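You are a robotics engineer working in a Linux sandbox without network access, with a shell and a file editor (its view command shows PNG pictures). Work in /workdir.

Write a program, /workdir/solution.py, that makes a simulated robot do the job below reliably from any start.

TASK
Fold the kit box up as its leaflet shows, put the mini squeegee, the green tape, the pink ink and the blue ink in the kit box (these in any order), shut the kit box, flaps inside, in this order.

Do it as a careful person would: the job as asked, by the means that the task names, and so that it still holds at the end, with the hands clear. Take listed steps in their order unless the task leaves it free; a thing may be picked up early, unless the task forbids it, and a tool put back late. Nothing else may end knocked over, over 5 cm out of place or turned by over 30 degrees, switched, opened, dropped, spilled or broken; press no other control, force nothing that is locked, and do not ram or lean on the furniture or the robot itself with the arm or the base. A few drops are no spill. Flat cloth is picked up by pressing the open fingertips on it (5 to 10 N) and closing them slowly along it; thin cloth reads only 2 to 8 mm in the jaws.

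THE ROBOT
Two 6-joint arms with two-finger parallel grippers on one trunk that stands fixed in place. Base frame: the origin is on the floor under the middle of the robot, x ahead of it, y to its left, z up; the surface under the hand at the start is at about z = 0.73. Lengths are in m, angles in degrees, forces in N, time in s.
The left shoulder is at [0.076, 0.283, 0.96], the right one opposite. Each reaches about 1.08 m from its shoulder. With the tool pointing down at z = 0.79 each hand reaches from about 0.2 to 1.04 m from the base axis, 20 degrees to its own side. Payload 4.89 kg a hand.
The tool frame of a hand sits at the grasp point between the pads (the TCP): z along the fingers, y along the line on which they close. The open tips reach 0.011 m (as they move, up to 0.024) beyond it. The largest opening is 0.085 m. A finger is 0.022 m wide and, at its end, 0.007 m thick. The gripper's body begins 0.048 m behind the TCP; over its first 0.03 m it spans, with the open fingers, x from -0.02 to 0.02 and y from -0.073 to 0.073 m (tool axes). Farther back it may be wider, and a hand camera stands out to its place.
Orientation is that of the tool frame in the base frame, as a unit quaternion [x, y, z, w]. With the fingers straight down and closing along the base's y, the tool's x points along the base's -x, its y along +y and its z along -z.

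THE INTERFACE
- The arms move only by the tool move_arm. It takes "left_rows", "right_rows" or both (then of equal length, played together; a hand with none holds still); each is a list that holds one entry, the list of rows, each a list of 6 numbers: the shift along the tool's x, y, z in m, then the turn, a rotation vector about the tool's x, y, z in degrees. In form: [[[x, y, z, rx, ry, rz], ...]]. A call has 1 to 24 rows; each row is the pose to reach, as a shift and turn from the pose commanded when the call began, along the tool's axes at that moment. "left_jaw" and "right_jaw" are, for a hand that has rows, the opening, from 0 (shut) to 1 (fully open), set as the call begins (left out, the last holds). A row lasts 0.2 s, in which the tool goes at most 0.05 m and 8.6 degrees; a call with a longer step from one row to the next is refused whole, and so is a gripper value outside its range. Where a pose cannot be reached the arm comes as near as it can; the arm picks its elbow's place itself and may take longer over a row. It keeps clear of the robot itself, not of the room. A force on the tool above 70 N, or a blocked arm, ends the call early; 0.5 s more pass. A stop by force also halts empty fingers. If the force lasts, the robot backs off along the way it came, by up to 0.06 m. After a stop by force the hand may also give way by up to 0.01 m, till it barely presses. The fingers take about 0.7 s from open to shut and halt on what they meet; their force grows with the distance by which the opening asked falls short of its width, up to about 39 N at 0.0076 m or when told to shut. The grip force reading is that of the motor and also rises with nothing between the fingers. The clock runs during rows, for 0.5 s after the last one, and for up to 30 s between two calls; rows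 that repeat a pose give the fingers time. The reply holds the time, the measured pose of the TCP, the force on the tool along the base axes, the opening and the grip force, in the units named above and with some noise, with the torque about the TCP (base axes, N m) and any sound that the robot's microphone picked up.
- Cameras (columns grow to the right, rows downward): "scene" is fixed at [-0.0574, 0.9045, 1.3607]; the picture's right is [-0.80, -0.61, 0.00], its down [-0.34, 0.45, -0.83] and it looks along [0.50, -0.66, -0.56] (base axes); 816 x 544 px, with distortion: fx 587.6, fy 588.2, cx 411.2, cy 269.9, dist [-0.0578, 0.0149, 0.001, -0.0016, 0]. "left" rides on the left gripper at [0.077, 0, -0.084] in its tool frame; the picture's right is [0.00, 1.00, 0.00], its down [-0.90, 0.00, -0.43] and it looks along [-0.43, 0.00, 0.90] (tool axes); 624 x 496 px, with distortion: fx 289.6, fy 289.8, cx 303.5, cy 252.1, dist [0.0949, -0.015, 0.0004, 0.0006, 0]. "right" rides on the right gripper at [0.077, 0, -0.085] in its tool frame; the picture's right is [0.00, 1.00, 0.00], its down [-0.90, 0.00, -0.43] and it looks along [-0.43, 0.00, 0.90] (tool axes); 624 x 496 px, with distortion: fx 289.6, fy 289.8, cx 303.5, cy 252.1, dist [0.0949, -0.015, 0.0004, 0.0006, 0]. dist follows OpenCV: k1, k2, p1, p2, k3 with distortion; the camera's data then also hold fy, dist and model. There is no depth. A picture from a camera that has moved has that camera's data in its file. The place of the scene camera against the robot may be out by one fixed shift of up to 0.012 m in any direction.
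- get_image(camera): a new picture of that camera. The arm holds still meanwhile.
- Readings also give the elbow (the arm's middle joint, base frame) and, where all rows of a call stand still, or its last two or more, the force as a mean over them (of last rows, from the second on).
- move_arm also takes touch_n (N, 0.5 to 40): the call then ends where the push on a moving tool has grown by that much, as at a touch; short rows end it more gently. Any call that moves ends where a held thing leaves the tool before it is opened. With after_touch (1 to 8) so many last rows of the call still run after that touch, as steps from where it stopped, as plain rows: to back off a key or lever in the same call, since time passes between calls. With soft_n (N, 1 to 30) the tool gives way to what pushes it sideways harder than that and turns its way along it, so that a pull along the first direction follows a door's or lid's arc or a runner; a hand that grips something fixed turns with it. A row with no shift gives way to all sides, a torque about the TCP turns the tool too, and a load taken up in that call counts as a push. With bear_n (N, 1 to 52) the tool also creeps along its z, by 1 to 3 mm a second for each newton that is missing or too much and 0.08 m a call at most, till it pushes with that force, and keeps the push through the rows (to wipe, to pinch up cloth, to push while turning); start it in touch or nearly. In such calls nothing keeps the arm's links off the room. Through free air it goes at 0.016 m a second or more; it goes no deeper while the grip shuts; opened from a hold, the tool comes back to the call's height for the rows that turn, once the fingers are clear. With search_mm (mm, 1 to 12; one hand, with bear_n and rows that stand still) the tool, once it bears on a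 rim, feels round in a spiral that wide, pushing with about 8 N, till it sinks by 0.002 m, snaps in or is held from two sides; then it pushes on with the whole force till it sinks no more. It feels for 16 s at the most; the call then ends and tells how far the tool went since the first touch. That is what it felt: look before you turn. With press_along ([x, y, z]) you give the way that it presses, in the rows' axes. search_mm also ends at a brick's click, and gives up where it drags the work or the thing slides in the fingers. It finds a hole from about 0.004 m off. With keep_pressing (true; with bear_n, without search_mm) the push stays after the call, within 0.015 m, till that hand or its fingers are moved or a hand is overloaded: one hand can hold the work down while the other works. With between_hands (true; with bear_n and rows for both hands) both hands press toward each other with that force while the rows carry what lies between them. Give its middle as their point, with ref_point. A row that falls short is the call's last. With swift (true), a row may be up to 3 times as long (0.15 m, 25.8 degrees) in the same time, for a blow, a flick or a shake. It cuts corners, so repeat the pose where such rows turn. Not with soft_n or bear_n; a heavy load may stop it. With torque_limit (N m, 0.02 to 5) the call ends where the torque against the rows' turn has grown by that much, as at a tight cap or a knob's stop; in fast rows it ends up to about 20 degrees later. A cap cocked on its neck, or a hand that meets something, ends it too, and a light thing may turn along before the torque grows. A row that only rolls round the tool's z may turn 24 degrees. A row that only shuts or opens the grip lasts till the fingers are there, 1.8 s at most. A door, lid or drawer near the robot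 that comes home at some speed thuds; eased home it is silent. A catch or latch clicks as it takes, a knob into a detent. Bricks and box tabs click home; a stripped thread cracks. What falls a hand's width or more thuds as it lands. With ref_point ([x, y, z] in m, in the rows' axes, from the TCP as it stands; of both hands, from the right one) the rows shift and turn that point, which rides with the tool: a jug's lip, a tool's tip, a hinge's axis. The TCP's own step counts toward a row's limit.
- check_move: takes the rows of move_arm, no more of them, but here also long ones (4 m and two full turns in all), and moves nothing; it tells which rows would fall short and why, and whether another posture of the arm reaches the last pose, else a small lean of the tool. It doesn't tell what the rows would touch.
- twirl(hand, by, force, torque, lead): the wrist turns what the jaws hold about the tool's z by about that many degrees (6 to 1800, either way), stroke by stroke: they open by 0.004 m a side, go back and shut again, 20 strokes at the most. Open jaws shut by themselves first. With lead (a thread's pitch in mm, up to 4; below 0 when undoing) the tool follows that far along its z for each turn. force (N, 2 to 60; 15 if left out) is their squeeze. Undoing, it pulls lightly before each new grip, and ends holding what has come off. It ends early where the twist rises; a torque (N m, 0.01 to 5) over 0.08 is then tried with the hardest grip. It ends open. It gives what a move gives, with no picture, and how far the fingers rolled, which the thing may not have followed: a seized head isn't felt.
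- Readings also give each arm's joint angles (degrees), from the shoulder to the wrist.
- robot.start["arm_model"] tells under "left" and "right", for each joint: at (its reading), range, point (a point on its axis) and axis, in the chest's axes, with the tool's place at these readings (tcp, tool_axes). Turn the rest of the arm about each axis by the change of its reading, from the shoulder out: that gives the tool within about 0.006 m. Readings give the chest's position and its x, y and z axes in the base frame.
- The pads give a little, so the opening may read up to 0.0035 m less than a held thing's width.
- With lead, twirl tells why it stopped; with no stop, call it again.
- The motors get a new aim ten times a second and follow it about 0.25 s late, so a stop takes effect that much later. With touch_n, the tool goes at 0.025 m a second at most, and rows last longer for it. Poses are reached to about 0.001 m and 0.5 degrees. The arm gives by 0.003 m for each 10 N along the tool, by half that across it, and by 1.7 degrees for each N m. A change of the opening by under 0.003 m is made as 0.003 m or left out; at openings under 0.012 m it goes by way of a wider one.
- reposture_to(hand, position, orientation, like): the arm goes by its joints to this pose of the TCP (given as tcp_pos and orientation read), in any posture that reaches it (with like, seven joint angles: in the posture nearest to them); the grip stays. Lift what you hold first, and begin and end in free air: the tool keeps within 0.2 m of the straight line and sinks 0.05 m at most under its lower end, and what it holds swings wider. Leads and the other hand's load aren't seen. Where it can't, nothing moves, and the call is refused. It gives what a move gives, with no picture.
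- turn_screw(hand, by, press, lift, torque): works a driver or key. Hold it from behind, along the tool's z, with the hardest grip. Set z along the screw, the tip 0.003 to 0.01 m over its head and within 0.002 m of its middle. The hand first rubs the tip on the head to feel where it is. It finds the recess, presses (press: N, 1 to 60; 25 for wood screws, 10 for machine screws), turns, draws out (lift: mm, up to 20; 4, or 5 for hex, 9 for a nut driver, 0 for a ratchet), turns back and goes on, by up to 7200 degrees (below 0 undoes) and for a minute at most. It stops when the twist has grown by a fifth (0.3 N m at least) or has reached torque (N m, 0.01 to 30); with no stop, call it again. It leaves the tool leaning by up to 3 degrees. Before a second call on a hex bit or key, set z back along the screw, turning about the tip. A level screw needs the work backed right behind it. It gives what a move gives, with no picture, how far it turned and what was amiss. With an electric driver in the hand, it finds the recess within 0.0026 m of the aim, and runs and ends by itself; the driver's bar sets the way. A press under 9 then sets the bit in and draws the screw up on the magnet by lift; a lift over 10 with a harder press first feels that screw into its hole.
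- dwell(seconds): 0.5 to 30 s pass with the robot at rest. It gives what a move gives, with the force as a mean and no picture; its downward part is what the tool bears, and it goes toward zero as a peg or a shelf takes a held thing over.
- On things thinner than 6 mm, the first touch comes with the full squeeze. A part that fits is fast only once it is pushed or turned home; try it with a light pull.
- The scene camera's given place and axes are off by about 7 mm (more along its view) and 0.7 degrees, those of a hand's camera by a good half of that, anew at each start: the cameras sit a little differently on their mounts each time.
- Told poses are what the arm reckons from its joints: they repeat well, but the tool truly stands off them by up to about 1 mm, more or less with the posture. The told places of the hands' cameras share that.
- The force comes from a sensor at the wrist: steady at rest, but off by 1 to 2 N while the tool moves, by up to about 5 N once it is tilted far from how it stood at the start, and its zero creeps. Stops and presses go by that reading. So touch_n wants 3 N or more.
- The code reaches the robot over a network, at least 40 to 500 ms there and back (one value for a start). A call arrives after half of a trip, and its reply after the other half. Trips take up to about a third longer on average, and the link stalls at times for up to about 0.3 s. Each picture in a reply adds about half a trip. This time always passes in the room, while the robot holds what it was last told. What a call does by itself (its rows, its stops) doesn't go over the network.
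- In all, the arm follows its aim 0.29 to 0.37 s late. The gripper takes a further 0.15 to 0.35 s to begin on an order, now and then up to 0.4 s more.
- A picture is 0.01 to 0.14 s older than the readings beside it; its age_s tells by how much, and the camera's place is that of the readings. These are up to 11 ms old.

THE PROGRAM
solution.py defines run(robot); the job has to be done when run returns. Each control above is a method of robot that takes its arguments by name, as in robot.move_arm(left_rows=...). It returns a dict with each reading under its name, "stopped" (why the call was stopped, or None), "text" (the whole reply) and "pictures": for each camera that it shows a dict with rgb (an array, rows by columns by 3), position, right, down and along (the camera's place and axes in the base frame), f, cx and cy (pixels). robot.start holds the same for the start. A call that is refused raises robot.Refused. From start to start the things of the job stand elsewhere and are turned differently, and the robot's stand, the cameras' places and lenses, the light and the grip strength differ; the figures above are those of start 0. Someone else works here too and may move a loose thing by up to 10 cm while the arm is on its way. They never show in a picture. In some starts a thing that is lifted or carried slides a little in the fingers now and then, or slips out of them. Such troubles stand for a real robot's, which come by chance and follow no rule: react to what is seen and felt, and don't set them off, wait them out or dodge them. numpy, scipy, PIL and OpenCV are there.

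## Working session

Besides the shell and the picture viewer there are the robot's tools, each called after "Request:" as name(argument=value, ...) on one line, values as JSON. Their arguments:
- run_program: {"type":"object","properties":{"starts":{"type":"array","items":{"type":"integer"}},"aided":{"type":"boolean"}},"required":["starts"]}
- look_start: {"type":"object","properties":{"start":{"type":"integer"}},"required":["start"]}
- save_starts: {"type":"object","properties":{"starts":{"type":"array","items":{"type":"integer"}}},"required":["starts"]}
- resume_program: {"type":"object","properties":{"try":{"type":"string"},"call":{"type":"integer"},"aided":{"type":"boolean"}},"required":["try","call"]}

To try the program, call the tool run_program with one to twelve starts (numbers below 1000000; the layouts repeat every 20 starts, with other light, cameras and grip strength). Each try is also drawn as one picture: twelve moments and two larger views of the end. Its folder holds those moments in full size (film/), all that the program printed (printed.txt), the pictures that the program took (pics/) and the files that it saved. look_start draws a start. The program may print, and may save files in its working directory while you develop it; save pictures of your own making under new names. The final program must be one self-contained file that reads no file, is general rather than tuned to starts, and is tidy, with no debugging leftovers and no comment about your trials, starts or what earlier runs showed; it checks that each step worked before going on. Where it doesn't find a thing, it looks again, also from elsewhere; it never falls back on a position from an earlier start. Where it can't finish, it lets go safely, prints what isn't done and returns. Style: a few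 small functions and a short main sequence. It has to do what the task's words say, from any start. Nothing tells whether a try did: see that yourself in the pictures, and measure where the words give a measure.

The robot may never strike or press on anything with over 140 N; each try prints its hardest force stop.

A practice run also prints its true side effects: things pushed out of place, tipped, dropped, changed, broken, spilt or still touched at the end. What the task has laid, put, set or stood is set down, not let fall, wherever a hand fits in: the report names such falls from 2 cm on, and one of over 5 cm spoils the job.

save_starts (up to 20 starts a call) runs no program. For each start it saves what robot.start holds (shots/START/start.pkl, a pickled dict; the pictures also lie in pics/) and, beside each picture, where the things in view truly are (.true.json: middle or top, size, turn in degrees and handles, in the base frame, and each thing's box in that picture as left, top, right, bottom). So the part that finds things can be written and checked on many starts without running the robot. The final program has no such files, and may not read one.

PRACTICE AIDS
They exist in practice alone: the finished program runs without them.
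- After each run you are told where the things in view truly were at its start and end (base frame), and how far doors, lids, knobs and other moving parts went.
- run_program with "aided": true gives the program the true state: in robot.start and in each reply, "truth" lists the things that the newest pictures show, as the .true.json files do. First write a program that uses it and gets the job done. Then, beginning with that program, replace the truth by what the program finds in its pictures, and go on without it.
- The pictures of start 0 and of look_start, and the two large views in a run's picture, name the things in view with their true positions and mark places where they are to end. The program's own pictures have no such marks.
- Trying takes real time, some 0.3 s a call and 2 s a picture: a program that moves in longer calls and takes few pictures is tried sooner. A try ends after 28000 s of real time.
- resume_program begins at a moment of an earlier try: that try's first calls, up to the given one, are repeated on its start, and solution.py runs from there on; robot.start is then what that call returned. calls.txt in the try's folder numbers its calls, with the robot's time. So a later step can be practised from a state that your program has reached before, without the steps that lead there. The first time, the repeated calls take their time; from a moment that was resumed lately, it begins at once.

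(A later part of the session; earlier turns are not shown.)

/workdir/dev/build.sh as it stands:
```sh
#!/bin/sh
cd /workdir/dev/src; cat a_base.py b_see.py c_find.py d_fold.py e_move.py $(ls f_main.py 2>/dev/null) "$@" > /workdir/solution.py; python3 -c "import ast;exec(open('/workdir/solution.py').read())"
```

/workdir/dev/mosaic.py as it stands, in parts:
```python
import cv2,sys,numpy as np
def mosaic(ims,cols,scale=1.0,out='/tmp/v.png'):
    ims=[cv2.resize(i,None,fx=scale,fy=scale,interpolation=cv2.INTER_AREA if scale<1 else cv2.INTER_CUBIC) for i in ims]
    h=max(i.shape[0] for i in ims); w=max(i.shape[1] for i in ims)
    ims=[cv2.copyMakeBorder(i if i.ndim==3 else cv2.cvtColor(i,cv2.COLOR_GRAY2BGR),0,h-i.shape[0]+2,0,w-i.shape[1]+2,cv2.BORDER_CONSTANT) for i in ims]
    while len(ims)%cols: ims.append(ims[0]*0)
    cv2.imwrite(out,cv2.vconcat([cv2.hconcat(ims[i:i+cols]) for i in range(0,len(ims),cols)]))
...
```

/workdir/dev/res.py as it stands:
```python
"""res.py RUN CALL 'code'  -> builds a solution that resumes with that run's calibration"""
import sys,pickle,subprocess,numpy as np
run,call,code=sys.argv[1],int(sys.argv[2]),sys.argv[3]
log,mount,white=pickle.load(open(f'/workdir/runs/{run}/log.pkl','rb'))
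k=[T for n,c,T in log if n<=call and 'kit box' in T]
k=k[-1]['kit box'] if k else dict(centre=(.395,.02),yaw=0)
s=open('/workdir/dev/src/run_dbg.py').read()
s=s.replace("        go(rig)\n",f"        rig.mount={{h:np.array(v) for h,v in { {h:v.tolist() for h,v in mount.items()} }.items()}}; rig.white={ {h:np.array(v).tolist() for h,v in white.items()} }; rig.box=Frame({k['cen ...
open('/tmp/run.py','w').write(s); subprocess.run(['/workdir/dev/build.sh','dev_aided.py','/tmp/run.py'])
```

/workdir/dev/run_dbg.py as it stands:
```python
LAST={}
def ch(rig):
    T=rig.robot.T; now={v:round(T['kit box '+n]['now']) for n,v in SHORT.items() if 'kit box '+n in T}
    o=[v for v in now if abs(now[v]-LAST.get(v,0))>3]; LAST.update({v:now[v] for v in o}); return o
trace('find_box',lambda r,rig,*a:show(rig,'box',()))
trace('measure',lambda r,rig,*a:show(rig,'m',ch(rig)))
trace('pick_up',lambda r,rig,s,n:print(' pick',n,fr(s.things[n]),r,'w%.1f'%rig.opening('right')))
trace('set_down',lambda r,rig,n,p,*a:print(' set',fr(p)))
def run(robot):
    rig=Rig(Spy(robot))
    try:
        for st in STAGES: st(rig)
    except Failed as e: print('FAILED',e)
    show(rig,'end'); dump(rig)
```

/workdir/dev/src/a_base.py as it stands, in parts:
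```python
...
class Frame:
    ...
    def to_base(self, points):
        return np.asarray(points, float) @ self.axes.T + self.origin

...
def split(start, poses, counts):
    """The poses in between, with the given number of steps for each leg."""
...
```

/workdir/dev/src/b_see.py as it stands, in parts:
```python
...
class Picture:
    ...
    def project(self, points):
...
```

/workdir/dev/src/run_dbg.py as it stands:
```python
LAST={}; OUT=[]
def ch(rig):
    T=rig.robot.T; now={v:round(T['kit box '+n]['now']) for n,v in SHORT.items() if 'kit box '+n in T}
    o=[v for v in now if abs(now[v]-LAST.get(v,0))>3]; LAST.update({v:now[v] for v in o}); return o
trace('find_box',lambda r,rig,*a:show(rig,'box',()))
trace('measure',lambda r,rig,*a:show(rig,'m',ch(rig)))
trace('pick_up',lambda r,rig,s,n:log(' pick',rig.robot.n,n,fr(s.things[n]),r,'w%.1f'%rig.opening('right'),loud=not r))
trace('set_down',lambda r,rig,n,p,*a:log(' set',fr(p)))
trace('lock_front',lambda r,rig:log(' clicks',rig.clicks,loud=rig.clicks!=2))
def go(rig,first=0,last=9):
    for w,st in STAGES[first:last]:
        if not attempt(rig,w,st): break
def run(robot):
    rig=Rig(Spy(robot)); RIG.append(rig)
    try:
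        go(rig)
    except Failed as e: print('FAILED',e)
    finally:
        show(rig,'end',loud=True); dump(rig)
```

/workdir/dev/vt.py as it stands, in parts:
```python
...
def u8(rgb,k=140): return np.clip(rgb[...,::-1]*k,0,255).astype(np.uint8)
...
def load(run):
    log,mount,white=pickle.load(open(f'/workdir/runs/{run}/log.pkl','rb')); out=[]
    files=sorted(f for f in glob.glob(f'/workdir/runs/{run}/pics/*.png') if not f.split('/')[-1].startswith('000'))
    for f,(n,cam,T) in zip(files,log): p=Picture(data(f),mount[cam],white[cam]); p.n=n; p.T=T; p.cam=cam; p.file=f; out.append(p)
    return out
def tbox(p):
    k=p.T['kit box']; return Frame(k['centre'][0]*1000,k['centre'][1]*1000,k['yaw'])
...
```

Request:
run_program(starts=[34,35,36,37,38,39], aided=true)

```text
start 34: the program ran to its end; ended at 1007 s after 490 calls; force stops 1, the hardest at 70 N; side effects: none; picture: runs/069_start34/film.png
truly, at the start (base frame, m): kit box middle [0.366, 0.242, 0.731], turned -9.0 degrees; mini squeegee middle [0.51, -0.127, 0.739], turned 101.0 degrees; kit box inside top [0.367, 0.244, 0.733], turned -9.0 degrees; green tape middle [0.472, 0.014, 0.739], turned -103.0 degrees; pink ink middle [0.406, -0.134, 0.744], turned -121.0 degrees; blue ink middle [0.321, -0.065, 0.744], turned -130.0 degrees; box leaflet middle [0.734, 0.358, 0.863], turned -84.0 degrees; kit box right back ear middle [0.493, 0.339, 0.731], turned to 0.0 degrees (shut 90.0, open 0.0); letter i block middle [0.555, -0.3, 0.742], turned -110.0 degrees; kit box right side middle [0.476, 0.225, 0.731], turned to 0.0 degrees (shut 90.0, open 0.0); letter p block middle [0.445, -0.305, 0.742], turned -78.0 degrees; kit box right lid wing middle [0.502, 0.453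, 0.731], turned to 0.0 degrees (shut 90.0, open 0.0); kit box back wall middle [0.384, 0.357, 0.731], turned to -0.0 degrees (shut 90.0, open 0.0); kit box right front ear middle [0.457, 0.109, 0.731], turned to -0.0 degrees (shut 90.0, open 0.0); kit box lid middle [0.402, 0.466, 0.731], turned to 0.0 degrees (shut 90.0, open 0.0); kit box inner wall middle [0.34, 0.074, 0.731], turned to 0.0 degrees (shut 90.0, open 0.0)
truly, at the end (base frame, m): kit box middle [0.398, 0.029, 0.731], turned -1.0 degrees; mini squeegee middle [0.422, 0.005, 0.742], turned 89.0 degrees; kit box inside top [0.398, 0.031, 0.733], turned -1.0 degrees; green tape middle [0.375, 0.076, 0.742], turned -74.0 degrees; pink ink middle [0.439, 0.075, 0.747], turned -92.0 degrees; blue ink middle [0.357, 0.003, 0.747], turned -120.0 degrees; kit box lid middle [0.398, 0.036, 0.776], turned to 94.6 degrees (shut 90.0, open 0.0); kit box wall top middle [0.397, -0.059, 0.78], turned to 85.2 degrees (shut 90.0, open 0.0); kit box left lid wing middle [0.317, 0.035, 0.757], turned to 93.3 degrees (shut 90.0, open 0.0); kit box back wall middle [0.399, 0.122, 0.756], turned to 87.5 degrees (shut 90.0, open 0.0); kit box left side middle [0.312, 0.03, 0.756], turned to 91.2 degrees (shut 90.0, open 0.0); kit box right lid wing middle [0.48, 0.033, 0.757], turned to 90.3 degrees (shut 90.0, open 0.0); kit box left back ear middle [0.34, 0.118, 0.755], turned to 89.6 degrees (shut 90.0, open 0.0); kit box right side middle [0.484, 0.028, 0.756], turned to 90.7 degrees (shut 90.0, open 0.0); kit box right back ear middle [0.459, 0.117, 0.755], turned to 89.9 degrees (shut 90.0, open 0.0); kit box inner wall middle [0.397, -0.056, 0.756], turned to 94.6 degrees (shut 90.0, open 0.0)
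truly, parts that move: kit box right back ear turns from 90 (shut) to 0 (open) degrees: 0 at the start, -14.7 to 163.5 on the way, 89.9 at the end; kit box right side turns from 90 (shut) to 0 (open) degrees: 0 at the start, 0 to 141.6 on the way, 90.7 at the end; kit box right lid wing turns from 90 (shut) to 0 (open) degrees: 0 at the start, 0 to 160.6 on the way, 90.3 at the end; kit box back wall turns from 90 (shut) to 0 (open) degrees: -0 at the start, -2.1 to 87.5 on the way, 87.5 at the end; kit box right front ear turns from 90 (shut) to 0 (open) degrees: -0 at the start, -14.7 to 156.4 on the way, 89.6 at the end; kit box lid turns from 90 (shut) to 0 (open) degrees: 0 at the start, -1.3 to 94.7 on the way, 94.6 at the end; kit box inner wall turns from 90 (shut) to 0 (open) degrees: 0 at the start, 0 to 148.2 on the way, 94.6 at the end; kit box front wall turns from 90 (shut) to 0 (open) degrees: -0 at the start, -0.1 to 91.1 on the way, 89.5 at the end
 pick 61 blue ink (319,-65,90) False w66.3
   ! 329 ['stopped in row 4 (left hand): 70 N ']
Could not raise the lid: a hand was stopped: stopped in row 4 (left hand): the force on the tool passed its limit at 70 N (the readings are from after the stop); the commanded pose is now the measured one
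#490 end F1 [398,29,-0.7] err(-0.1,-0.3) LS91 RS91 LFE90 RFE90 LBE90 RBE90 FW90 WT85 IW95 BW88 LID95 LW93 RW90 FL84

start 35: the program ran to its end; ended at 761 s after 382 calls; force stops 0; side effects: none; picture: runs/069_start35/film.png
truly, at the start (base frame, m): kit box middle [0.347, 0.116, 0.731], turned -17.0 degrees; mini squeegee middle [0.638, -0.138, 0.739], turned 57.0 degrees; kit box inside top [0.348, 0.117, 0.733], turned -17.0 degrees; green tape middle [0.457, -0.135, 0.739], turned 153.0 degrees; pink ink middle [0.393, -0.233, 0.744], turned 84.0 degrees; blue ink middle [0.274, -0.205, 0.744], turned -154.0 degrees; box leaflet middle [0.675, 0.162, 0.863], turned -86.0 degrees; letter i block middle [0.505, -0.45, 0.742], turned -110.0 degrees; kit box right side middle [0.453, 0.084, 0.731], turned to 0.0 degrees (shut 90.0, open 0.0); kit box right back ear middle [0.486, 0.195, 0.731], turned to 0.0 degrees (shut 90.0, open 0.0); letter p block middle [0.395, -0.455, 0.742], turned -78.0 degrees; kit box right front ear middle [0.42, -0.028, 0.731], turned to -0.0 degrees (shut 90.0, open 0.0); kit box right lid wing middle [0.509, 0.307, 0.731], turned to 0.0 degrees (shut 90.0, open 0.0); kit box back wall middle [0.38, 0.227, 0.731], turned to -0.0 degrees (shut 90.0, open 0.0); type leaflet middle [0.714, -0.71, 0.863], turned -90.0 degrees; kit box front wall middle [0.314, 0.005, 0.731], turned to -0.0 degrees (shut 90.0, open 0.0)
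truly, at the end (base frame, m): kit box middle [0.398, 0.027, 0.731], turned -1.0 degrees; mini squeegee middle [0.423, 0.002, 0.742], turned 89.0 degrees; kit box inside top [0.399, 0.029, 0.733], turned -1.0 degrees; green tape middle [0.376, 0.075, 0.742], turned -174.0 degrees; pink ink middle [0.44, 0.074, 0.747], turned 114.0 degrees; blue ink middle [0.358, 0.002, 0.747], turned -124.0 degrees; kit box lid middle [0.399, 0.034, 0.776], turned to 94.6 degrees (shut 90.0, open 0.0); kit box wall top middle [0.398, -0.061, 0.78], turned to 84.8 degrees (shut 90.0, open 0.0); kit box left lid wing middle [0.317, 0.033, 0.757], turned to 92.9 degrees (shut 90.0, open 0.0); kit box back wall middle [0.399, 0.12, 0.756], turned to 87.5 degrees (shut 90.0, open 0.0); kit box left side middle [0.312, 0.028, 0.756], turned to 91.2 degrees (shut 90.0, open 0.0); kit box right lid wing middle [0.481, 0.031, 0.757], turned to 89.9 degrees (shut 90.0, open 0.0); kit box left back ear middle [0.34, 0.116, 0.755], turned to 89.5 degrees (shut 90.0, open 0.0); kit box right side middle [0.485, 0.026, 0.756], turned to 90.5 degrees (shut 90.0, open 0.0); kit box right back ear middle [0.459, 0.115, 0.755], turned to 89.5 degrees (shut 90.0, open 0.0); kit box inner wall middle [0.398, -0.058, 0.756], turned to 94.4 degrees (shut 90.0, open 0.0)
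truly, parts that move: kit box right side turns from 90 (shut) to 0 (open) degrees: 0 at the start, 0 to 141 on the way, 90.5 at the end; kit box right back ear turns from 90 (shut) to 0 (open) degrees: 0 at the start, -13.4 to 163.5 on the way, 89.5 at the end; kit box right front ear turns from 90 (shut) to 0 (open) degrees: -0 at the start, -13.5 to 156.9 on the way, 89.6 at the end; kit box right lid wing turns from 90 (shut) to 0 (open) degrees: 0 at the start, 0 to 159.3 on the way, 89.9 at the end; kit box back wall turns from 90 (shut) to 0 (open) degrees: -0 at the start, -2.1 to 87.5 on the way, 87.5 at the end; kit box front wall turns from 90 (shut) to 0 (open) degrees: -0 at the start, -0.1 to 91.3 on the way, 89.4 at the end; kit box lid flap turns from 90 (shut) to 0 (open) degrees: 0 at the start, 0 to 109.1 on the way, 85 at the end; kit box lid turns from 90 (shut) to 0 (open) degrees: 0 at the start, -1.4 to 94.7 on the way, 94.6 at the end
 pick 29 green tape (457,-136,0) False w68.5
#382 end F1 [399,27,-0.6] err(1.0,-0.3) LS91 RS90 LFE90 RFE90 LBE90 RBE90 FW89 WT85 IW94 BW88 LID95 LW93 RW90 FL85

start 36: the program ran to its end; ended at 889 s after 370 calls; force stops 0; side effects: none; picture: runs/069_start36/film.png
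truly, at the start (base frame, m): kit box middle [0.456, 0.087, 0.731], turned -9.0 degrees; mini squeegee middle [0.379, -0.143, 0.739], turned -94.0 degrees; kit box inside top [0.456, 0.089, 0.733], turned -9.0 degrees; pink ink middle [0.556, -0.155, 0.744], turned -63.0 degrees; blue ink middle [0.307, -0.163, 0.744], turned -99.0 degrees; kit box right side middle [0.565, 0.069, 0.731], turned to 0.0 degrees (shut 90.0, open 0.0); kit box right back ear middle [0.584, 0.183, 0.731], turned to 0.0 degrees (shut 90.0, open 0.0); kit box back wall middle [0.475, 0.202, 0.731], turned to -0.0 degrees (shut 90.0, open 0.0); kit box right front ear middle [0.546, -0.046, 0.731], turned to -0.0 degrees (shut 90.0, open 0.0); box leaflet middle [0.789, 0.174, 0.863], turned -80.0 degrees; kit box front wall middle [0.437, -0.027, 0.731], turned to -0.0 degrees (shut 90.0, open 0.0); letter i block middle [0.555, -0.35, 0.742], turned -110.0 degrees; kit box wall top middle [0.433, -0.054, 0.731], turned to -0.0 degrees (shut 90.0, open 0.0); kit box right lid wing middle [0.593, 0.297, 0.731], turned to 0.0 degrees (shut 90.0, open 0.0); kit box left side middle [0.347, 0.105, 0.731], turned to 0.0 degrees (shut 90.0, open 0.0); letter p block middle [0.445, -0.355, 0.742], turned -78.0 degrees
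truly, at the end (base frame, m): kit box middle [0.398, 0.026, 0.731], turned 0.0 degrees; mini squeegee middle [0.423, 0.002, 0.742], turned -90.0 degrees; kit box inside top [0.398, 0.028, 0.733], turned 0.0 degrees; pink ink middle [0.433, 0.073, 0.747], turned -4.0 degrees; blue ink middle [0.357, 0.001, 0.747], turned -69.0 degrees; kit box lid middle [0.398, 0.033, 0.777], turned to 94.3 degrees (shut 90.0, open 0.0); kit box wall top middle [0.398, -0.063, 0.78], turned to 86.7 degrees (shut 90.0, open 0.0); kit box left lid wing middle [0.317, 0.031, 0.758], turned to 93.5 degrees (shut 90.0, open 0.0); kit box back wall middle [0.399, 0.118, 0.756], turned to 87.6 degrees (shut 90.0, open 0.0); kit box left side middle [0.312, 0.026, 0.756], turned to 91.2 degrees (shut 90.0, open 0.0); kit box right lid wing middle [0.48, 0.03, 0.758], turned to 90.2 degrees (shut 90.0, open 0.0); kit box left back ear middle [0.34, 0.114, 0.755], turned to 91.2 degrees (shut 90.0, open 0.0); kit box right side middle [0.484, 0.025, 0.756], turned to 90.7 degrees (shut 90.0, open 0.0); kit box right back ear middle [0.458, 0.113, 0.755], turned to 90.9 degrees (shut 90.0, open 0.0); kit box inner wall middle [0.398, -0.059, 0.756], turned to 93.6 degrees (shut 90.0, open 0.0); kit box lid flap middle [0.398, -0.055, 0.754], turned to 84.1 degrees (shut 90.0, open 0.0)
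truly, parts that move: kit box right side turns from 90 (shut) to 0 (open) degrees: 0 at the start, 0 to 140.6 on the way, 90.7 at the end; kit box right back ear turns from 90 (shut) to 0 (open) degrees: 0 at the start, -12.7 to 163.2 on the way, 90.9 at the end; kit box back wall turns from 90 (shut) to 0 (open) degrees: -0 at the start, -1.8 to 87.6 on the way, 87.6 at the end; kit box right front ear turns from 90 (shut) to 0 (open) degrees: -0 at the start, -12.8 to 158.8 on the way, 89.6 at the end; kit box front wall turns from 90 (shut) to 0 (open) degrees: -0 at the start, -0.1 to 90.8 on the way, 89.5 at the end; kit box wall top turns from 90 (shut) to 0 (open) degrees: -0 at the start, -0 to 92.7 on the way, 86.7 at the end; kit box right lid wing turns from 90 (shut) to 0 (open) degrees: 0 at the start, 0 to 160.5 on the way, 90.2 at the end; kit box left side turns from 90 (shut) to 0 (open) degrees: 0 at the start, 0 to 141.9 on the way, 91.2 at the end
#370 end F1 [398,25,-0.3] err(0.2,-1.1) LS91 RS91 LFE90 RFE90 LBE91 RBE91 FW90 WT87 IW94 BW88 LID94 LW94 RW90 FL84

start 37: the program ran to its end; ended at 788 s after 386 calls; force stops 0; side effects: none; picture: runs/069_start37/film.png
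truly, at the start (base frame, m): kit box middle [0.396, 0.226, 0.731], turned 6.0 degrees; mini squeegee middle [0.502, -0.05, 0.739], turned 83.0 degrees; kit box inside top [0.396, 0.227, 0.733], turned 6.0 degrees; green tape middle [0.429, -0.248, 0.739], turned -126.0 degrees; pink ink middle [0.359, -0.149, 0.744], turned -160.0 degrees; blue ink middle [0.338, -0.252, 0.744], turned 141.0 degrees; box leaflet middle [0.704, 0.163, 0.863], turned -98.0 degrees; kit box right front ear middle [0.519, 0.121, 0.731], turned to -0.0 degrees (shut 90.0, open 0.0); type leaflet middle [0.714, -0.61, 0.863], turned -90.0 degrees; kit box right side middle [0.506, 0.238, 0.731], turned to 0.0 degrees (shut 90.0, open 0.0); letter i block middle [0.505, -0.35, 0.742], turned -110.0 degrees; kit box front wall middle [0.409, 0.111, 0.731], turned to -0.0 degrees (shut 90.0, open 0.0); kit box wall top middle [0.412, 0.083, 0.731], turned to -0.0 degrees (shut 90.0, open 0.0); kit box inner wall middle [0.415, 0.057, 0.731], turned to 0.0 degrees (shut 90.0, open 0.0); kit box right back ear middle [0.493, 0.353, 0.731], turned to 0.0 degrees (shut 90.0, open 0.0); kit box back wall middle [0.383, 0.341, 0.731], turned to -0.0 degrees (shut 90.0, open 0.0)
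truly, at the end (base frame, m): kit box middle [0.398, 0.027, 0.731], turned 0.0 degrees; mini squeegee middle [0.422, 0.004, 0.742], turned 90.0 degrees; kit box inside top [0.398, 0.028, 0.733], turned 0.0 degrees; pink ink middle [0.438, 0.074, 0.747], turned -131.0 degrees; kit box lid middle [0.398, 0.034, 0.777], turned to 94.2 degrees (shut 90.0, open 0.0); kit box wall top middle [0.397, -0.062, 0.78], turned to 85.6 degrees (shut 90.0, open 0.0); kit box left lid wing middle [0.317, 0.032, 0.758], turned to 93.3 degrees (shut 90.0, open 0.0); kit box back wall middle [0.399, 0.119, 0.756], turned to 87.5 degrees (shut 90.0, open 0.0); kit box left side middle [0.312, 0.027, 0.756], turned to 91.2 degrees (shut 90.0, open 0.0); kit box right lid wing middle [0.48, 0.031, 0.758], turned to 89.9 degrees (shut 90.0, open 0.0); kit box left back ear middle [0.34, 0.116, 0.755], turned to 89.5 degrees (shut 90.0, open 0.0); kit box right side middle [0.484, 0.026, 0.756], turned to 90.9 degrees (shut 90.0, open 0.0); kit box right back ear middle [0.458, 0.115, 0.755], turned to 89.5 degrees (shut 90.0, open 0.0); kit box inner wall middle [0.397, -0.058, 0.756], turned to 93.9 degrees (shut 90.0, open 0.0); kit box lid flap middle [0.398, -0.054, 0.755], turned to 85.0 degrees (shut 90.0, open 0.0); kit box front wall middle [0.397, -0.065, 0.756], turned to 89.4 degrees (shut 90.0, open 0.0)
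truly, parts that move: kit box right front ear turns from 90 (shut) to 0 (open) degrees: -0 at the start, -14 to 157.9 on the way, 89.6 at the end; kit box right side turns from 90 (shut) to 0 (open) degrees: 0 at the start, 0 to 141.3 on the way, 90.9 at the end; kit box front wall turns from 90 (shut) to 0 (open) degrees: -0 at the start, -0.1 to 91.4 on the way, 89.4 at the end; kit box wall top turns from 90 (shut) to 0 (open) degrees: -0 at the start, -0.2 to 92.1 on the way, 85.6 at the end; kit box inner wall turns from 90 (shut) to 0 (open) degrees: 0 at the start, 0 to 148.6 on the way, 93.9 at the end; kit box right back ear turns from 90 (shut) to 0 (open) degrees: 0 at the start, -14 to 163.9 on the way, 89.5 at the end; kit box back wall turns from 90 (shut) to 0 (open) degrees: -0 at the start, -2.3 to 87.5 on the way, 87.5 at the end; kit box right lid wing turns from 90 (shut) to 0 (open) degrees: 0 at the start, 0 to 159.1 on the way, 89.9 at the end
 pick 24 mini squeegee (502,-49,83) False w85.1
 pick 32 mini squeegee (502,-49,83) False w85.1
#386 end F2 [398,26,-0.3] err(0.2,-1.0) LS91 RS91 LFE90 RFE90 LBE90 RBE90 FW89 WT86 IW94 BW88 LID94 LW93 RW90 FL85

start 38: the program ran to its end; ended at 868 s after 452 calls; force stops 2, the hardest at 70 N; side effects: none; picture: runs/069_start38/film.png
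truly, at the start (base frame, m): kit box middle [0.354, 0.333, 0.731], turned -10.0 degrees; mini squeegee middle [0.413, 0.036, 0.739], turned -99.0 degrees; kit box inside top [0.354, 0.335, 0.733], turned -10.0 degrees; green tape middle [0.497, -0.111, 0.739], turned 51.0 degrees; kit box right lid wing middle [0.494, 0.541, 0.731], turned to 0.0 degrees (shut 90.0, open 0.0); kit box right back ear middle [0.483, 0.427, 0.731], turned to 0.0 degrees (shut 90.0, open 0.0); kit box lid middle [0.394, 0.556, 0.731], turned to 0.0 degrees (shut 90.0, open 0.0); kit box back wall middle [0.374, 0.447, 0.731], turned to -0.0 degrees (shut 90.0, open 0.0); kit box lid flap middle [0.413, 0.66, 0.731], turned to 0.0 degrees (shut 90.0, open 0.0); letter i block middle [0.505, -0.25, 0.742], turned -110.0 degrees; kit box right side middle [0.463, 0.313, 0.731], turned to 0.0 degrees (shut 90.0, open 0.0); kit box left lid wing middle [0.295, 0.577, 0.731], turned to 0.0 degrees (shut 90.0, open 0.0); kit box left back ear middle [0.266, 0.466, 0.731], turned to 0.0 degrees (shut 90.0, open 0.0); box leaflet middle [0.741, 0.21, 0.863], turned -86.0 degrees; kit box left side middle [0.245, 0.353, 0.731], turned to 0.0 degrees (shut 90.0, open 0.0); kit box right front ear middle [0.441, 0.198, 0.731], turned to -0.0 degrees (shut 90.0, open 0.0)
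truly, at the end (base frame, m): kit box middle [0.399, 0.028, 0.731], turned 0.0 degrees; mini squeegee middle [0.422, 0.005, 0.742], turned -90.0 degrees; kit box inside top [0.399, 0.03, 0.733], turned 0.0 degrees; green tape middle [0.373, 0.075, 0.742], turned 80.0 degrees; pink ink middle [0.437, 0.076, 0.747], turned 135.0 degrees; kit box lid middle [0.399, 0.035, 0.776], turned to 94.6 degrees (shut 90.0, open 0.0); kit box wall top middle [0.4, -0.061, 0.78], turned to 84.1 degrees (shut 90.0, open 0.0); kit box left lid wing middle [0.319, 0.032, 0.757], turned to 93.5 degrees (shut 90.0, open 0.0); kit box back wall middle [0.399, 0.121, 0.756], turned to 87.5 degrees (shut 90.0, open 0.0); kit box left side middle [0.313, 0.027, 0.756], turned to 91.2 degrees (shut 90.0, open 0.0); kit box left back ear middle [0.34, 0.116, 0.755], turned to 89.5 degrees (shut 90.0, open 0.0); kit box right lid wing middle [0.481, 0.033, 0.757], turned to 90.2 degrees (shut 90.0, open 0.0); kit box right side middle [0.486, 0.028, 0.756], turned to 90.6 degrees (shut 90.0, open 0.0); kit box right back ear middle [0.458, 0.117, 0.755], turned to 89.5 degrees (shut 90.0, open 0.0); kit box inner wall middle [0.4, -0.057, 0.757], turned to 95.2 degrees (shut 90.0, open 0.0); kit box lid flap middle [0.4, -0.052, 0.753], turned to 84.9 degrees (shut 90.0, open 0.0)
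truly, parts that move: kit box right lid wing turns from 90 (shut) to 0 (open) degrees: 0 at the start, 0 to 161.2 on the way, 90.2 at the end; kit box right back ear turns from 90 (shut) to 0 (open) degrees: 0 at the start, -17.3 to 162.3 on the way, 89.5 at the end; kit box lid turns from 90 (shut) to 0 (open) degrees: 0 at the start, -1.3 to 94.7 on the way, 94.6 at the end; kit box back wall turns from 90 (shut) to 0 (open) degrees: -0 at the start, -1.8 to 87.5 on the way, 87.5 at the end; kit box lid flap turns from 90 (shut) to 0 (open) degrees: 0 at the start, 0 to 109.3 on the way, 84.9 at the end; kit box right side turns from 90 (shut) to 0 (open) degrees: 0 at the start, 0 to 142.4 on the way, 90.6 at the end; kit box left lid wing turns from 90 (shut) to 0 (open) degrees: 0 at the start, 0 to 160.2 on the way, 93.5 at the end; kit box left back ear turns from 90 (shut) to 0 (open) degrees: 0 at the start, -14.2 to 165.1 on the way, 89.5 at the end
   ! 287 ['stopped in row 4 (left hand): 70 N ']
Could not raise the lid: a hand was stopped: stopped in row 4 (left hand): the force on the tool passed its limit at 70 N (the readings are from after the stop); the commanded pose is now the measured one
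   ! 305 ['stopped in row 4 (left hand): 70 N ']
Could not raise the lid: a hand was stopped: stopped in row 4 (left hand): the force on the tool passed its limit at 70 N (the readings are from after the stop); the commanded pose is now the measured one
#452 end F3 [398,27,0.3] err(-0.8,-0.6) LS91 RS91 LFE90 RFE90 LBE90 RBE90 FW90 WT84 IW95 BW88 LID95 LW94 RW90 FL85

start 39: the program ran to its end; ended at 779 s after 385 calls; force stops 3, the hardest at 70 N; side effects: none; picture: runs/069_start39/film.png
truly, at the start (base frame, m): kit box middle [0.475, 0.211, 0.731], turned 13.0 degrees; mini squeegee middle [0.707, -0.094, 0.739], turned 98.0 degrees; kit box inside top [0.474, 0.212, 0.733], turned 13.0 degrees; green tape middle [0.616, -0.021, 0.739], turned -35.0 degrees; pink ink middle [0.531, -0.034, 0.744], turned -153.0 degrees; blue ink middle [0.423, -0.24, 0.744], turned -170.0 degrees; kit box right back ear middle [0.557, 0.348, 0.731], turned to 0.0 degrees (shut 90.0, open 0.0); kit box back wall middle [0.449, 0.324, 0.731], turned to -0.0 degrees (shut 90.0, open 0.0); box leaflet middle [0.759, 0.294, 0.863], turned -86.0 degrees; kit box right side middle [0.583, 0.236, 0.731], turned to 0.0 degrees (shut 90.0, open 0.0); letter i block middle [0.605, -0.35, 0.742], turned -110.0 degrees; letter p block middle [0.495, -0.355, 0.742], turned -78.0 degrees; kit box right lid wing middle [0.522, 0.457, 0.731], turned to 0.0 degrees (shut 90.0, open 0.0); kit box lid middle [0.424, 0.431, 0.731], turned to 0.0 degrees (shut 90.0, open 0.0); kit box left back ear middle [0.341, 0.298, 0.731], turned to 0.0 degrees (shut 90.0, open 0.0); kit box left side middle [0.367, 0.186, 0.731], turned to 0.0 degrees (shut 90.0, open 0.0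)
truly, at the end (base frame, m): kit box middle [0.404, 0.025, 0.731], turned 0.0 degrees; kit box inside top [0.404, 0.026, 0.733], turned 0.0 degrees; green tape middle [0.616, -0.021, 0.739], turned -35.0 degrees; pink ink middle [0.6, -0.103, 0.744], turned -153.0 degrees; blue ink middle [0.423, -0.24, 0.744], turned -170.0 degrees; kit box right back ear middle [0.463, 0.111, 0.755], turned to 94.1 degrees (shut 90.0, open 0.0); kit box left back ear middle [0.345, 0.111, 0.755], turned to 94.1 degrees (shut 90.0, open 0.0); kit box left lid wing middle [0.323, 0.254, 0.75], turned to 93.6 degrees (shut 90.0, open 0.0); kit box lid flap middle [0.403, 0.357, 0.732], turned to 0.4 degrees (shut 90.0, open 0.0); kit box right lid wing middle [0.485, 0.254, 0.75], turned to 93.2 degrees (shut 90.0, open 0.0); kit box back wall middle [0.404, 0.141, 0.731], turned to -0.0 degrees (shut 90.0, open 0.0); kit box lid middle [0.404, 0.251, 0.731], turned to 0.0 degrees (shut 90.0, open 0.0); kit box left side middle [0.318, 0.025, 0.756], turned to 91.2 degrees (shut 90.0, open 0.0); kit box right side middle [0.49, 0.025, 0.756], turned to 90.2 degrees (shut 90.0, open 0.0); kit box wall top middle [0.404, -0.064, 0.78], turned to 85.5 degrees (shut 90.0, open 0.0); kit box inner wall middle [0.404, -0.06, 0.756], turned to 93.6 degrees (shut 90.0, open 0.0)
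truly, parts that move: kit box right back ear turns from 90 (shut) to 0 (open) degrees: 0 at the start, -14 to 162.8 on the way, 94.1 at the end; kit box back wall turns from 90 (shut) to 0 (open) degrees: -0 at the start, -2 to 0.3 on the way, -0 at the end; kit box right side turns from 90 (shut) to 0 (open) degrees: 0 at the start, 0 to 141.2 on the way, 90.2 at the end; kit box right lid wing turns from 90 (shut) to 0 (open) degrees: 0 at the start, 0 to 159.6 on the way, 93.2 at the end; kit box lid turns from 90 (shut) to 0 (open) degrees: 0 at the start, -0.1 to 0.3 on the way, 0 at the end; kit box left back ear turns from 90 (shut) to 0 (open) degrees: 0 at the start, -14.7 to 162.6 on the way, 94.1 at the end; kit box left side turns from 90 (shut) to 0 (open) degrees: 0 at the start, -0.7 to 141.6 on the way, 91.2 at the end; kit box lid flap turns from 90 (shut) to 0 (open) degrees: 0 at the start, 0 to 0.4 on the way, 0.4 at the end
Could not fold the front: the front ear would not fold
Could not fold the back: the wing would not fold
   ! 343 ['stopped in row 4 (left hand): 70 N ']
Could not raise the lid: a hand was stopped: stopped in row 4 (left hand): the force on the tool passed its limit at 70 N (the readings are from after the stop); the commanded pose is now the measured one
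   ! 362 ['stopped in row 4 (left hand): 70 N ']
Could not raise the lid: a hand was stopped: stopped in row 4 (left hand): the force on the tool passed its limit at 70 N (the readings are from after the stop); the commanded pose is now the measured one
   ! 380 ['stopped in row 4 (left hand): 70 N ']
Could not raise the lid: a hand was stopped: stopped in row 4 (left hand): the force on the tool passed its limit at 70 N (the readings are from after the stop); the commanded pose is now the measured one
#385 end F3 [403,23,0.0] err(-0.8,-1.6) LS91 RS90 LFE90 RFE90 LBE94 RBE94 FW89 WT86 IW94 LW94 RW93
```

```bash
cd /workdir/runs; grep -B9 -A1 "! 343" 069_start39/full.txt | cut -c1-140; echo; grep -A22 -m1 "hold_down R" 069_start37/full.txt | cut -c1-140; for s in 34 38 39; do echo == $s; grep " m F" 069_start$s/log.txt | sed -E 's/\[.*err\([^)]*\)//' | tr '\n' ';' | cut -c1-900; echo; done
```

```text
#333 m F1 [402,22,0.1] err(0.2,-1.0) IW94
334 look L*[-0.2 323.5 231. ] F[-1 0 0] w85
336 flap L*[-0. 371. 110.2] F[0 0 1] w85
337 hold_down R*[ 0.2 180.3 113.5] F[0 0 0] w42
338 hold_down R*[ 0.2 180.3 113.5] F[0 0 0] w42
339 hold_down R*[ 1.1 179.7 13.1] F[0 0 0] w42
340 press R*[ 0.7 179.7 6.2] F[-4 -4 25] w43
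341 pry_up L*[ 0.4 368. 90. ] F[0 0 1] w0 R[ 0.9 179.8 6. ] F[-6 -5 45] w44
342 feel_table L*[-0.6 369.2 5.2] F[0 0 1] w0 R[ 0.9 179.8 6. ] F[-6 -5 44] w44
   ! 343 ['stopped in row 4 (left hand): 70 N ']
343 feel_table L*[-0. 369.3 0.5] F[-1 0 4] w10 R[ 0.8 179.6 7.3] F[-2 -2 6] w41 STOP row 4 (left hand): the force on the tool passed i

251 hold_down R*[-0.4 180.6 114.4] F[2 3 -2] w42
252 hold_down R*[-0.5 180.5 114.3] F[2 2 -2] w42
253 hold_down R*[-0.3 180.4 12.5] F[1 3 -2] w42
254 press R*[ 0.4 180.2 6.3] F[-2 -1 26] w43
255 pry_up L*[ 0.4 368.9 89.9] F[-1 0 1] w0 R[ 0.8 180.3 6. ] F[-2 -3 44] w45
256 feel_table L*[-0.1 368.1 5.4] F[0 0 0] w0 R[ 0.8 180.3 6. ] F[-3 -2 44] w45
257 feel_table L*[ 0.2 367.9 -0.2] F[-1 -3 12] w0 R[ 0.8 180.4 6. ] F[-2 -2 43] w45
258 pry_up L*[ 0.6 362.5 0.4] F[-1 27 1] w0 R[ 1.1 179.5 6. ] F[-2 -8 44] w45
259 pry_up L*[ 0.5 344.7 26.3] F[2 6 3] w0 R[ 1. 179.4 6. ] F[-2 -8 44] w45
260 fold_panel L*[-0.2 368.5 1.7] F[0 0 1] w0 R[ 1. 179.5 6. ] F[-2 -7 44] w45
261 fold_panel L*[ 0. 339.4 24.5] F[1 3 0] w0 R[ 1. 179.5 6. ] F[-1 -7 43] w45
262 fold_panel L*[ 0.2 319.4 32.9] F[0 4 1] w0 R[ 1. 179.5 6. ] F[-2 -6 43] w45
263 wait R[ 1. 179.7 6. ] F[-2 -6 44] w45
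264 fold_panel L*[-0. 354.8 100.4] F[-1 0 0] w0 R[ 1. 179.7 6.1] F[0 -6 43] w45
   ! 265 ['stopped in row 4 (right hand): the held thing left the tool; the commanded pose is now the measured one']
265 rise R*[ 0.5 180.7 88.3] F[2 2 -2] w41 STOP row 4 (right hand): the held thing left the tool;
266 rise R*[-0.6 180.4 109.9] F[2 3 -1] w41
267 look R*[-0.2 -13.5 221.9] F[0 0 -1] w85
268 look R*[-0.3 -13.4 221.9] F[0 1 -1] w85
#269 m F27 [397,20,-0.0] err(0.0,-0.8) FL56
270 look L*[ 0.6 322.7 231.4] F[-1 1 0] w85
272 hold_rim R*[ 0.6 -86.9 112.9] F[2 3 -2] w0
273 hold_rim R*[-0.4 -86.7 59.2] F[2 3 -1] w0
== 34
#119 m F3  ;#133 m F22  RS82;#147 m F16  ;#161 m F18  ;#175 m F18  LS82;#181 m F2  LS77 LFE92;#187 m F2  RS77 RFE90;#207 m F19  FW51 IW83;#248 m F57  LS89 RS89 FW89 WT89 IW90;#274 m F2  ;#280 m F2  LBE95;#286 m F1  RBE95;#300 m F21  RW94;#314 m F19  LW94;#319 m F3  ;#337 m F3  ;#359 m F26  FL56;#375 m F4  RW90;#387 m F3  IW94;#391 m F1  ;#406 m F2  BW37;#421 m F1  ;#435 m F2  ;#450 m F2  ;#465 m F2  ;#469 m F1  ;#487 m F4  WT85 LID95 FL84;

== 38
#106 m F2  ;#120 m F22  RS83 RFE-5 RBE-5;#134 m F17  LS82;#140 m F2  LS77 LFE92;#146 m F2  RS78 RFE91;#166 m F19  FW51 IW83;#206 m F55  LS89 RS89 FW89 WT89 IW90;#232 m F2  ;#238 m F2  LBE96;#244 m F2  RBE94;#258 m F21  RW94;#272 m F18  LW94;#277 m F2  ;#295 m F4  ;#313 m F4  ;#335 m F25  IW94 FL56;#351 m F4  WT85 RW90;#363 m F2  ;#367 m F1  ;#382 m F2  BW37;#397 m F2  ;#412 m F1  ;#427 m F2  ;#431 m F1  ;#449 m F9  LID95 FL85;

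== 39
#58 m F2  ;#72 m F20  RS82;#86 m F18  ;#100 m F19  LS82;#106 m F1  LS77 LFE91;#112 m F1  ;#118 m F1  LFE95;#129 m F31  ;#135 m F1  ;#141 m F1  RS77 RFE92;#161 m F19  FW50 IW82;#202 m F54  LS89 RS89 LFE90 FW89 WT89 IW90;#228 m F1  ;#234 m F1  LBE94;#240 m F1  RBE94;#254 m F20  RW93;#268 m F19  ;#282 m F20  ;#296 m F21  ;#314 m F2  ;#328 m F18  LW94;#333 m F1  IW94;#352 m F4  ;#370 m F4  ;
```

```bash
cd /workdir/runs; for s in 34 36 37 38 39; do echo == $s; grep -A1 -E "feel_table" 069_start$s/full.txt | grep -B1 -E "^[0-9]+ pry_up" | grep -v '^--' | sed -E 's/ [LR]\[.*//; s/feel_table//; s/pry_up/ -> /; s/ w0//' | paste - - | sed -E 's/\t[0-9]+//' | cut -c1-110; done
cd ../dev; python3 - <<'EOF'
exec(open('/workdir/dev/vt.py').read())
P=load('069_start39'); ims=[]
for p in P:
    if p.n in (106,118,135,268,314,328):
        b=tbox(p); im=u8(p.rgb)
        for a,c in (((-98,-112,0),(-98,-135,0)),((-109,200,3),(-109,280,3))):
            u=np.int32(p.project(b.to_base([a,c]))); cv2.line(im,tuple(u[0]),tuple(u[1]),(0,0,255),1)
        cv2.putText(im,str(p.n),(4,16),0,.6,(0,255,255),2); ims.append(im[:330,100:])
cv2.imwrite('/tmp/v.png',cv2.vconcat([cv2.hconcat(ims[:3]),cv2.hconcat(ims[3:6])]))
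EOF
```

```text
== 34
123   -> 
137   -> 
151   -> 
165   -> 
190   -> 
198   -> 
290   -> 
304   -> 
347  L*[ 0.4 368.2 0.6] F[-2 -1 15]  ->  L*[ 1.3 363.1 1.5] F[0 26 0]
== 36
62   -> 
76   -> 
101   -> 
109   -> 
202   -> 
216   -> 
241  L*[ 0.3 368.8 0.4] F[-2 0 13]  ->  L*[ 0.7 363.1 1.2] F[1 27 0]
== 37
78   -> 
92   -> 
117   -> 
125   -> 
218   -> 
232   -> 
257  L*[ 0.2 367.9 -0.2] F[-1 -3 12]  ->  L*[ 0.6 362.5 0.4] F[-1 27 1]
== 38
110   -> 
124   -> 
149   -> 
157   -> 
248   -> 
262   -> 
323  L*[ 0.2 369.2 0. ] F[-2 -2 11]  ->  L*[ 1.3 363.3 0.4] F[0 25 1]
== 39
62   -> 
76   -> 
90   -> 
144   -> 
152   -> 
244   -> 
258   -> 
272   -> 
286   -> 
318   -> 
```

View /tmp/v.png

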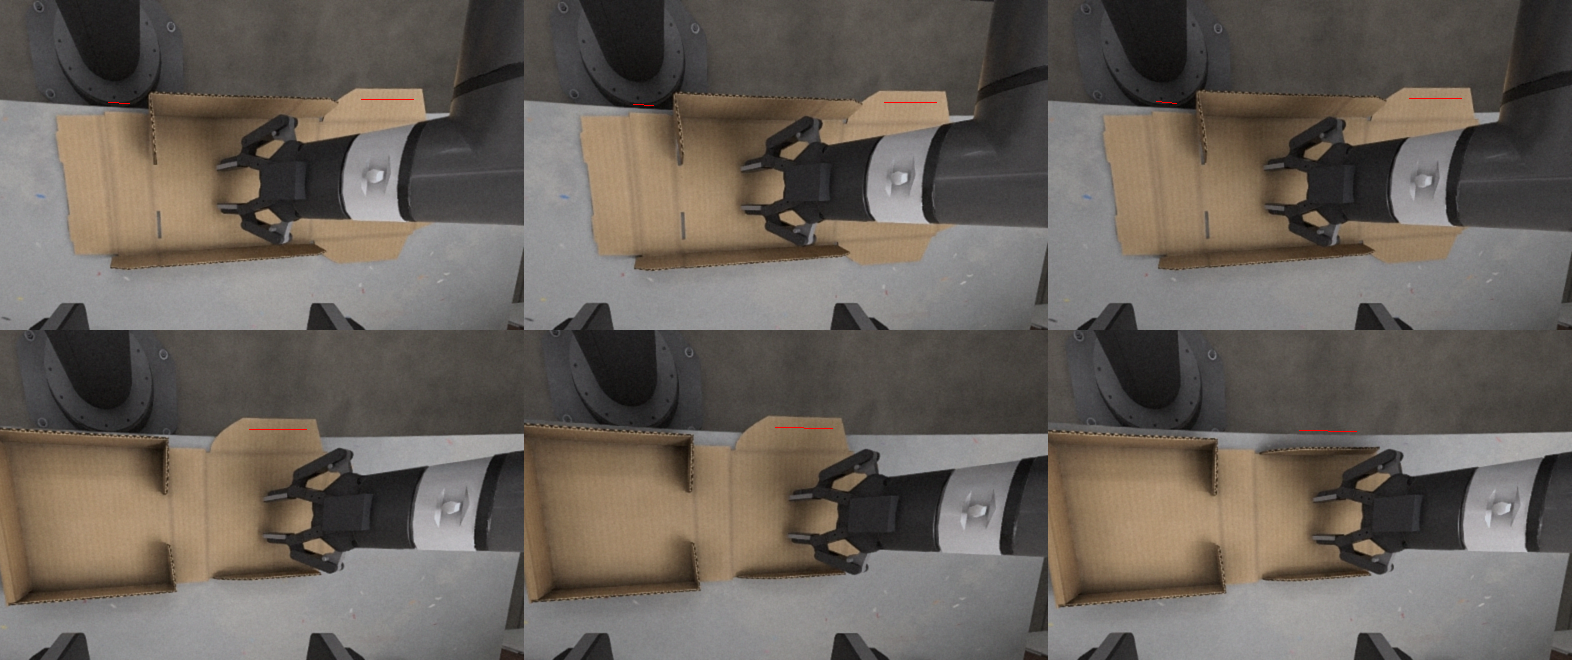

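```bash
cd /workdir/runs; cat > /workdir/dev/pry.py <<'EOF'
import re,sys
for run in sys.argv[1:]:
    L=open(f'/workdir/runs/{run}/full.txt').read().split('\n'); L=[l for l in L if re.match(r'\d+ ',l)]
    def g(l):
        m=re.search(r'([LR])\*\[([^\]]*)\] F\[([^\]]*)\]',l); return m.group(1),[float(x) for x in m.group(2).split()],[int(x) for x in m.group(3).split()]
    print('==',run)
    for a,b,c in zip(L,L[1:],L[2:]):
        if 'feel_table' in a and 'pry_up' in b:
            A,B,C=g(a),g(b),g(c); print(a.split()[0],A[0],f'({A[1][0]:.0f},{A[1][1]:.0f}) feel z{A[1][2]} F{A[2]} | push z{B[1][2]} F{B[2]} | up F{C[2]}')
EOF
python3 /workdir/dev/pry.py 069_start34 069_start36 069_start38 069_start39
```

```text
== 069_start34
123 R (150,-5) feel z1.3 F[-2, -2, 8] | push z4.7 F[22, 1, 0] | up F[1, -1, 0]
137 R (-151,-5) feel z-1.9 F[1, 0, 1] | push z2.5 F[-16, 0, 2] | up F[0, 0, 0]
151 R (-151,-4) feel z-1.9 F[1, 0, 1] | push z2.6 F[-18, 0, 3] | up F[1, 0, 0]
165 R (-151,-6) feel z-1.9 F[1, 0, 1] | push z2.4 F[-17, -2, 3] | up F[0, 0, 0]
190 R (0,-209) feel z0.2 F[-3, -2, 11] | push z1.3 F[1, -16, 3] | up F[-1, -14, 10]
198 R (0,-164) feel z0.0 F[-2, -2, 12] | push z0.3 F[1, -19, 3] | up F[1, -5, 2]
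290 R (138,215) feel z1.6 F[-2, -2, 9] | push z3.8 F[21, 1, 1] | up F[14, -2, 7]
304 R (-138,215) feel z1.6 F[-2, -2, 10] | push z1.9 F[-18, -1, 3] | up F[-15, -4, 8]
347 L (0,368) feel z0.6 F[-2, -1, 15] | push z1.5 F[0, 26, 0] | up F[-2, 16, 13]
== 069_start36
62 R (151,-5) feel z1.2 F[-2, 0, 7] | push z3.8 F[19, 0, 0] | up F[0, 1, -1]
76 R (-151,-4) feel z1.4 F[0, -1, 10] | push z1.9 F[-19, 0, 5] | up F[-16, 0, 8]
101 R (-0,-209) feel z0.2 F[-4, -2, 10] | push z0.5 F[1, -15, 2] | up F[-1, -13, 10]
109 R (1,-164) feel z0.1 F[-2, -3, 11] | push z0.4 F[1, -17, 3] | up F[-2, -14, 10]
202 R (138,215) feel z1.4 F[-3, 1, 7] | push z3.4 F[20, 3, -1] | up F[14, 1, 7]
216 R (-138,216) feel z1.6 F[-2, 0, 7] | push z2.0 F[-18, 0, 1] | up F[-15, -2, 8]
241 L (0,369) feel z0.4 F[-2, 0, 13] | push z1.2 F[1, 27, 0] | up F[-2, 17, 15]
== 069_start38
110 R (151,-5) feel z1.8 F[-1, 0, 11] | push z4.2 F[22, 1, 1] | up F[13, 1, 8]
124 R (-151,-5) feel z1.7 F[-3, -1, 11] | push z1.9 F[-17, 1, 2] | up F[-15, 0, 8]
149 R (0,-209) feel z0.3 F[-1, -1, 10] | push z0.8 F[1, -17, 3] | up F[0, -14, 10]
157 R (0,-164) feel z0.1 F[-1, -2, 10] | push z0.7 F[0, -19, 4] | up F[0, -11, 8]
248 R (138,215) feel z1.8 F[0, 1, 8] | push z4.4 F[21, 3, 1] | up F[14, 1, 8]
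262 R (-137,215) feel z1.8 F[-1, -2, 10] | push z2.1 F[-17, 0, 2] | up F[-15, -2, 9]
323 L (0,369) feel z0.0 F[-2, -2, 11] | push z0.4 F[0, 25, 1] | up F[0, 5, 2]
== 069_start39
62 R (151,-5) feel z1.6 F[-2, -1, 8] | push z3.7 F[20, 1, -1] | up F[0, 0, -1]
76 R (-151,-5) feel z-2.5 F[0, -1, 0] | push z1.9 F[-18, -1, 1] | up F[0, 0, -1]
90 R (-151,-5) feel z-1.8 F[0, 0, 0] | push z2.3 F[-19, -1, 1] | up F[0, 0, -1]
144 R (-0,-209) feel z0.1 F[-4, -2, 12] | push z0.2 F[0, -17, 3] | up F[-2, -16, 10]
152 R (0,-164) feel z0.2 F[-1, -2, 10] | push z0.7 F[0, -17, 3] | up F[-1, -13, 8]
244 R (138,214) feel z1.7 F[-1, -1, 7] | push z3.7 F[20, 1, 0] | up F[13, -2, 7]
258 R (-137,215) feel z-1.9 F[0, -1, 0] | push z2.8 F[-19, 0, 1] | up F[0, 0, 0]
272 R (-137,215) feel z-2.4 F[0, 0, 0] | push z2.7 F[-20, -1, 2] | up F[-1, 0, 0]
286 R (-137,215) feel z-1.5 F[-1, 0, 0] | push z2.8 F[-21, -2, 2] | up F[0, 0, -1]
318 R (-138,215) feel z-1.8 F[0, 0, 0] | push z2.4 F[-18, 0, 2] | up F[-15, -3, 7]
```

```bash
cd /workdir/dev; python3 res.py 069_start39 342 '
p,R=rig.aim["left"]
def tr(tag,f):
    try: f(); print(tag,"ok",rig.box.to_local(rig.spot("left")),rig.force("left"),rig.force("right"))
    except Failed as e: print(tag,"FAIL",rig.reading["text"][:0],rig.box.to_local(rig.spot("left")),rig.force("left"),rig.opening("left"))
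    rig.move("left",[(p,R)]*3,opening=0)
for d in (4,5,6,7,8,8.5):
    tr(d,lambda:rig.move("left",[(p-d*UP,R)]*2,step=3))
for d in (7,8.5):
    tr(("slow",d),lambda:rig.move("left",[(p-d*UP,R)]*2,step=1))
tr("touch",lambda:rig.move("left",[(p-8.5*UP,R)]*2,step=1,touch_n=4))
for lean in ((0,10),(10,0),(0,-10)):
    p,R=rig.box.pose((0,368,5.5),tool(90,*lean)); rig.move("left",[(p,R)]*3)
    tr(lean,lambda:rig.move("left",[(p-8.5*UP,R)]*2,step=3))
print(rig.reading["left_joint angles"])'
```

```text
(no output)
```

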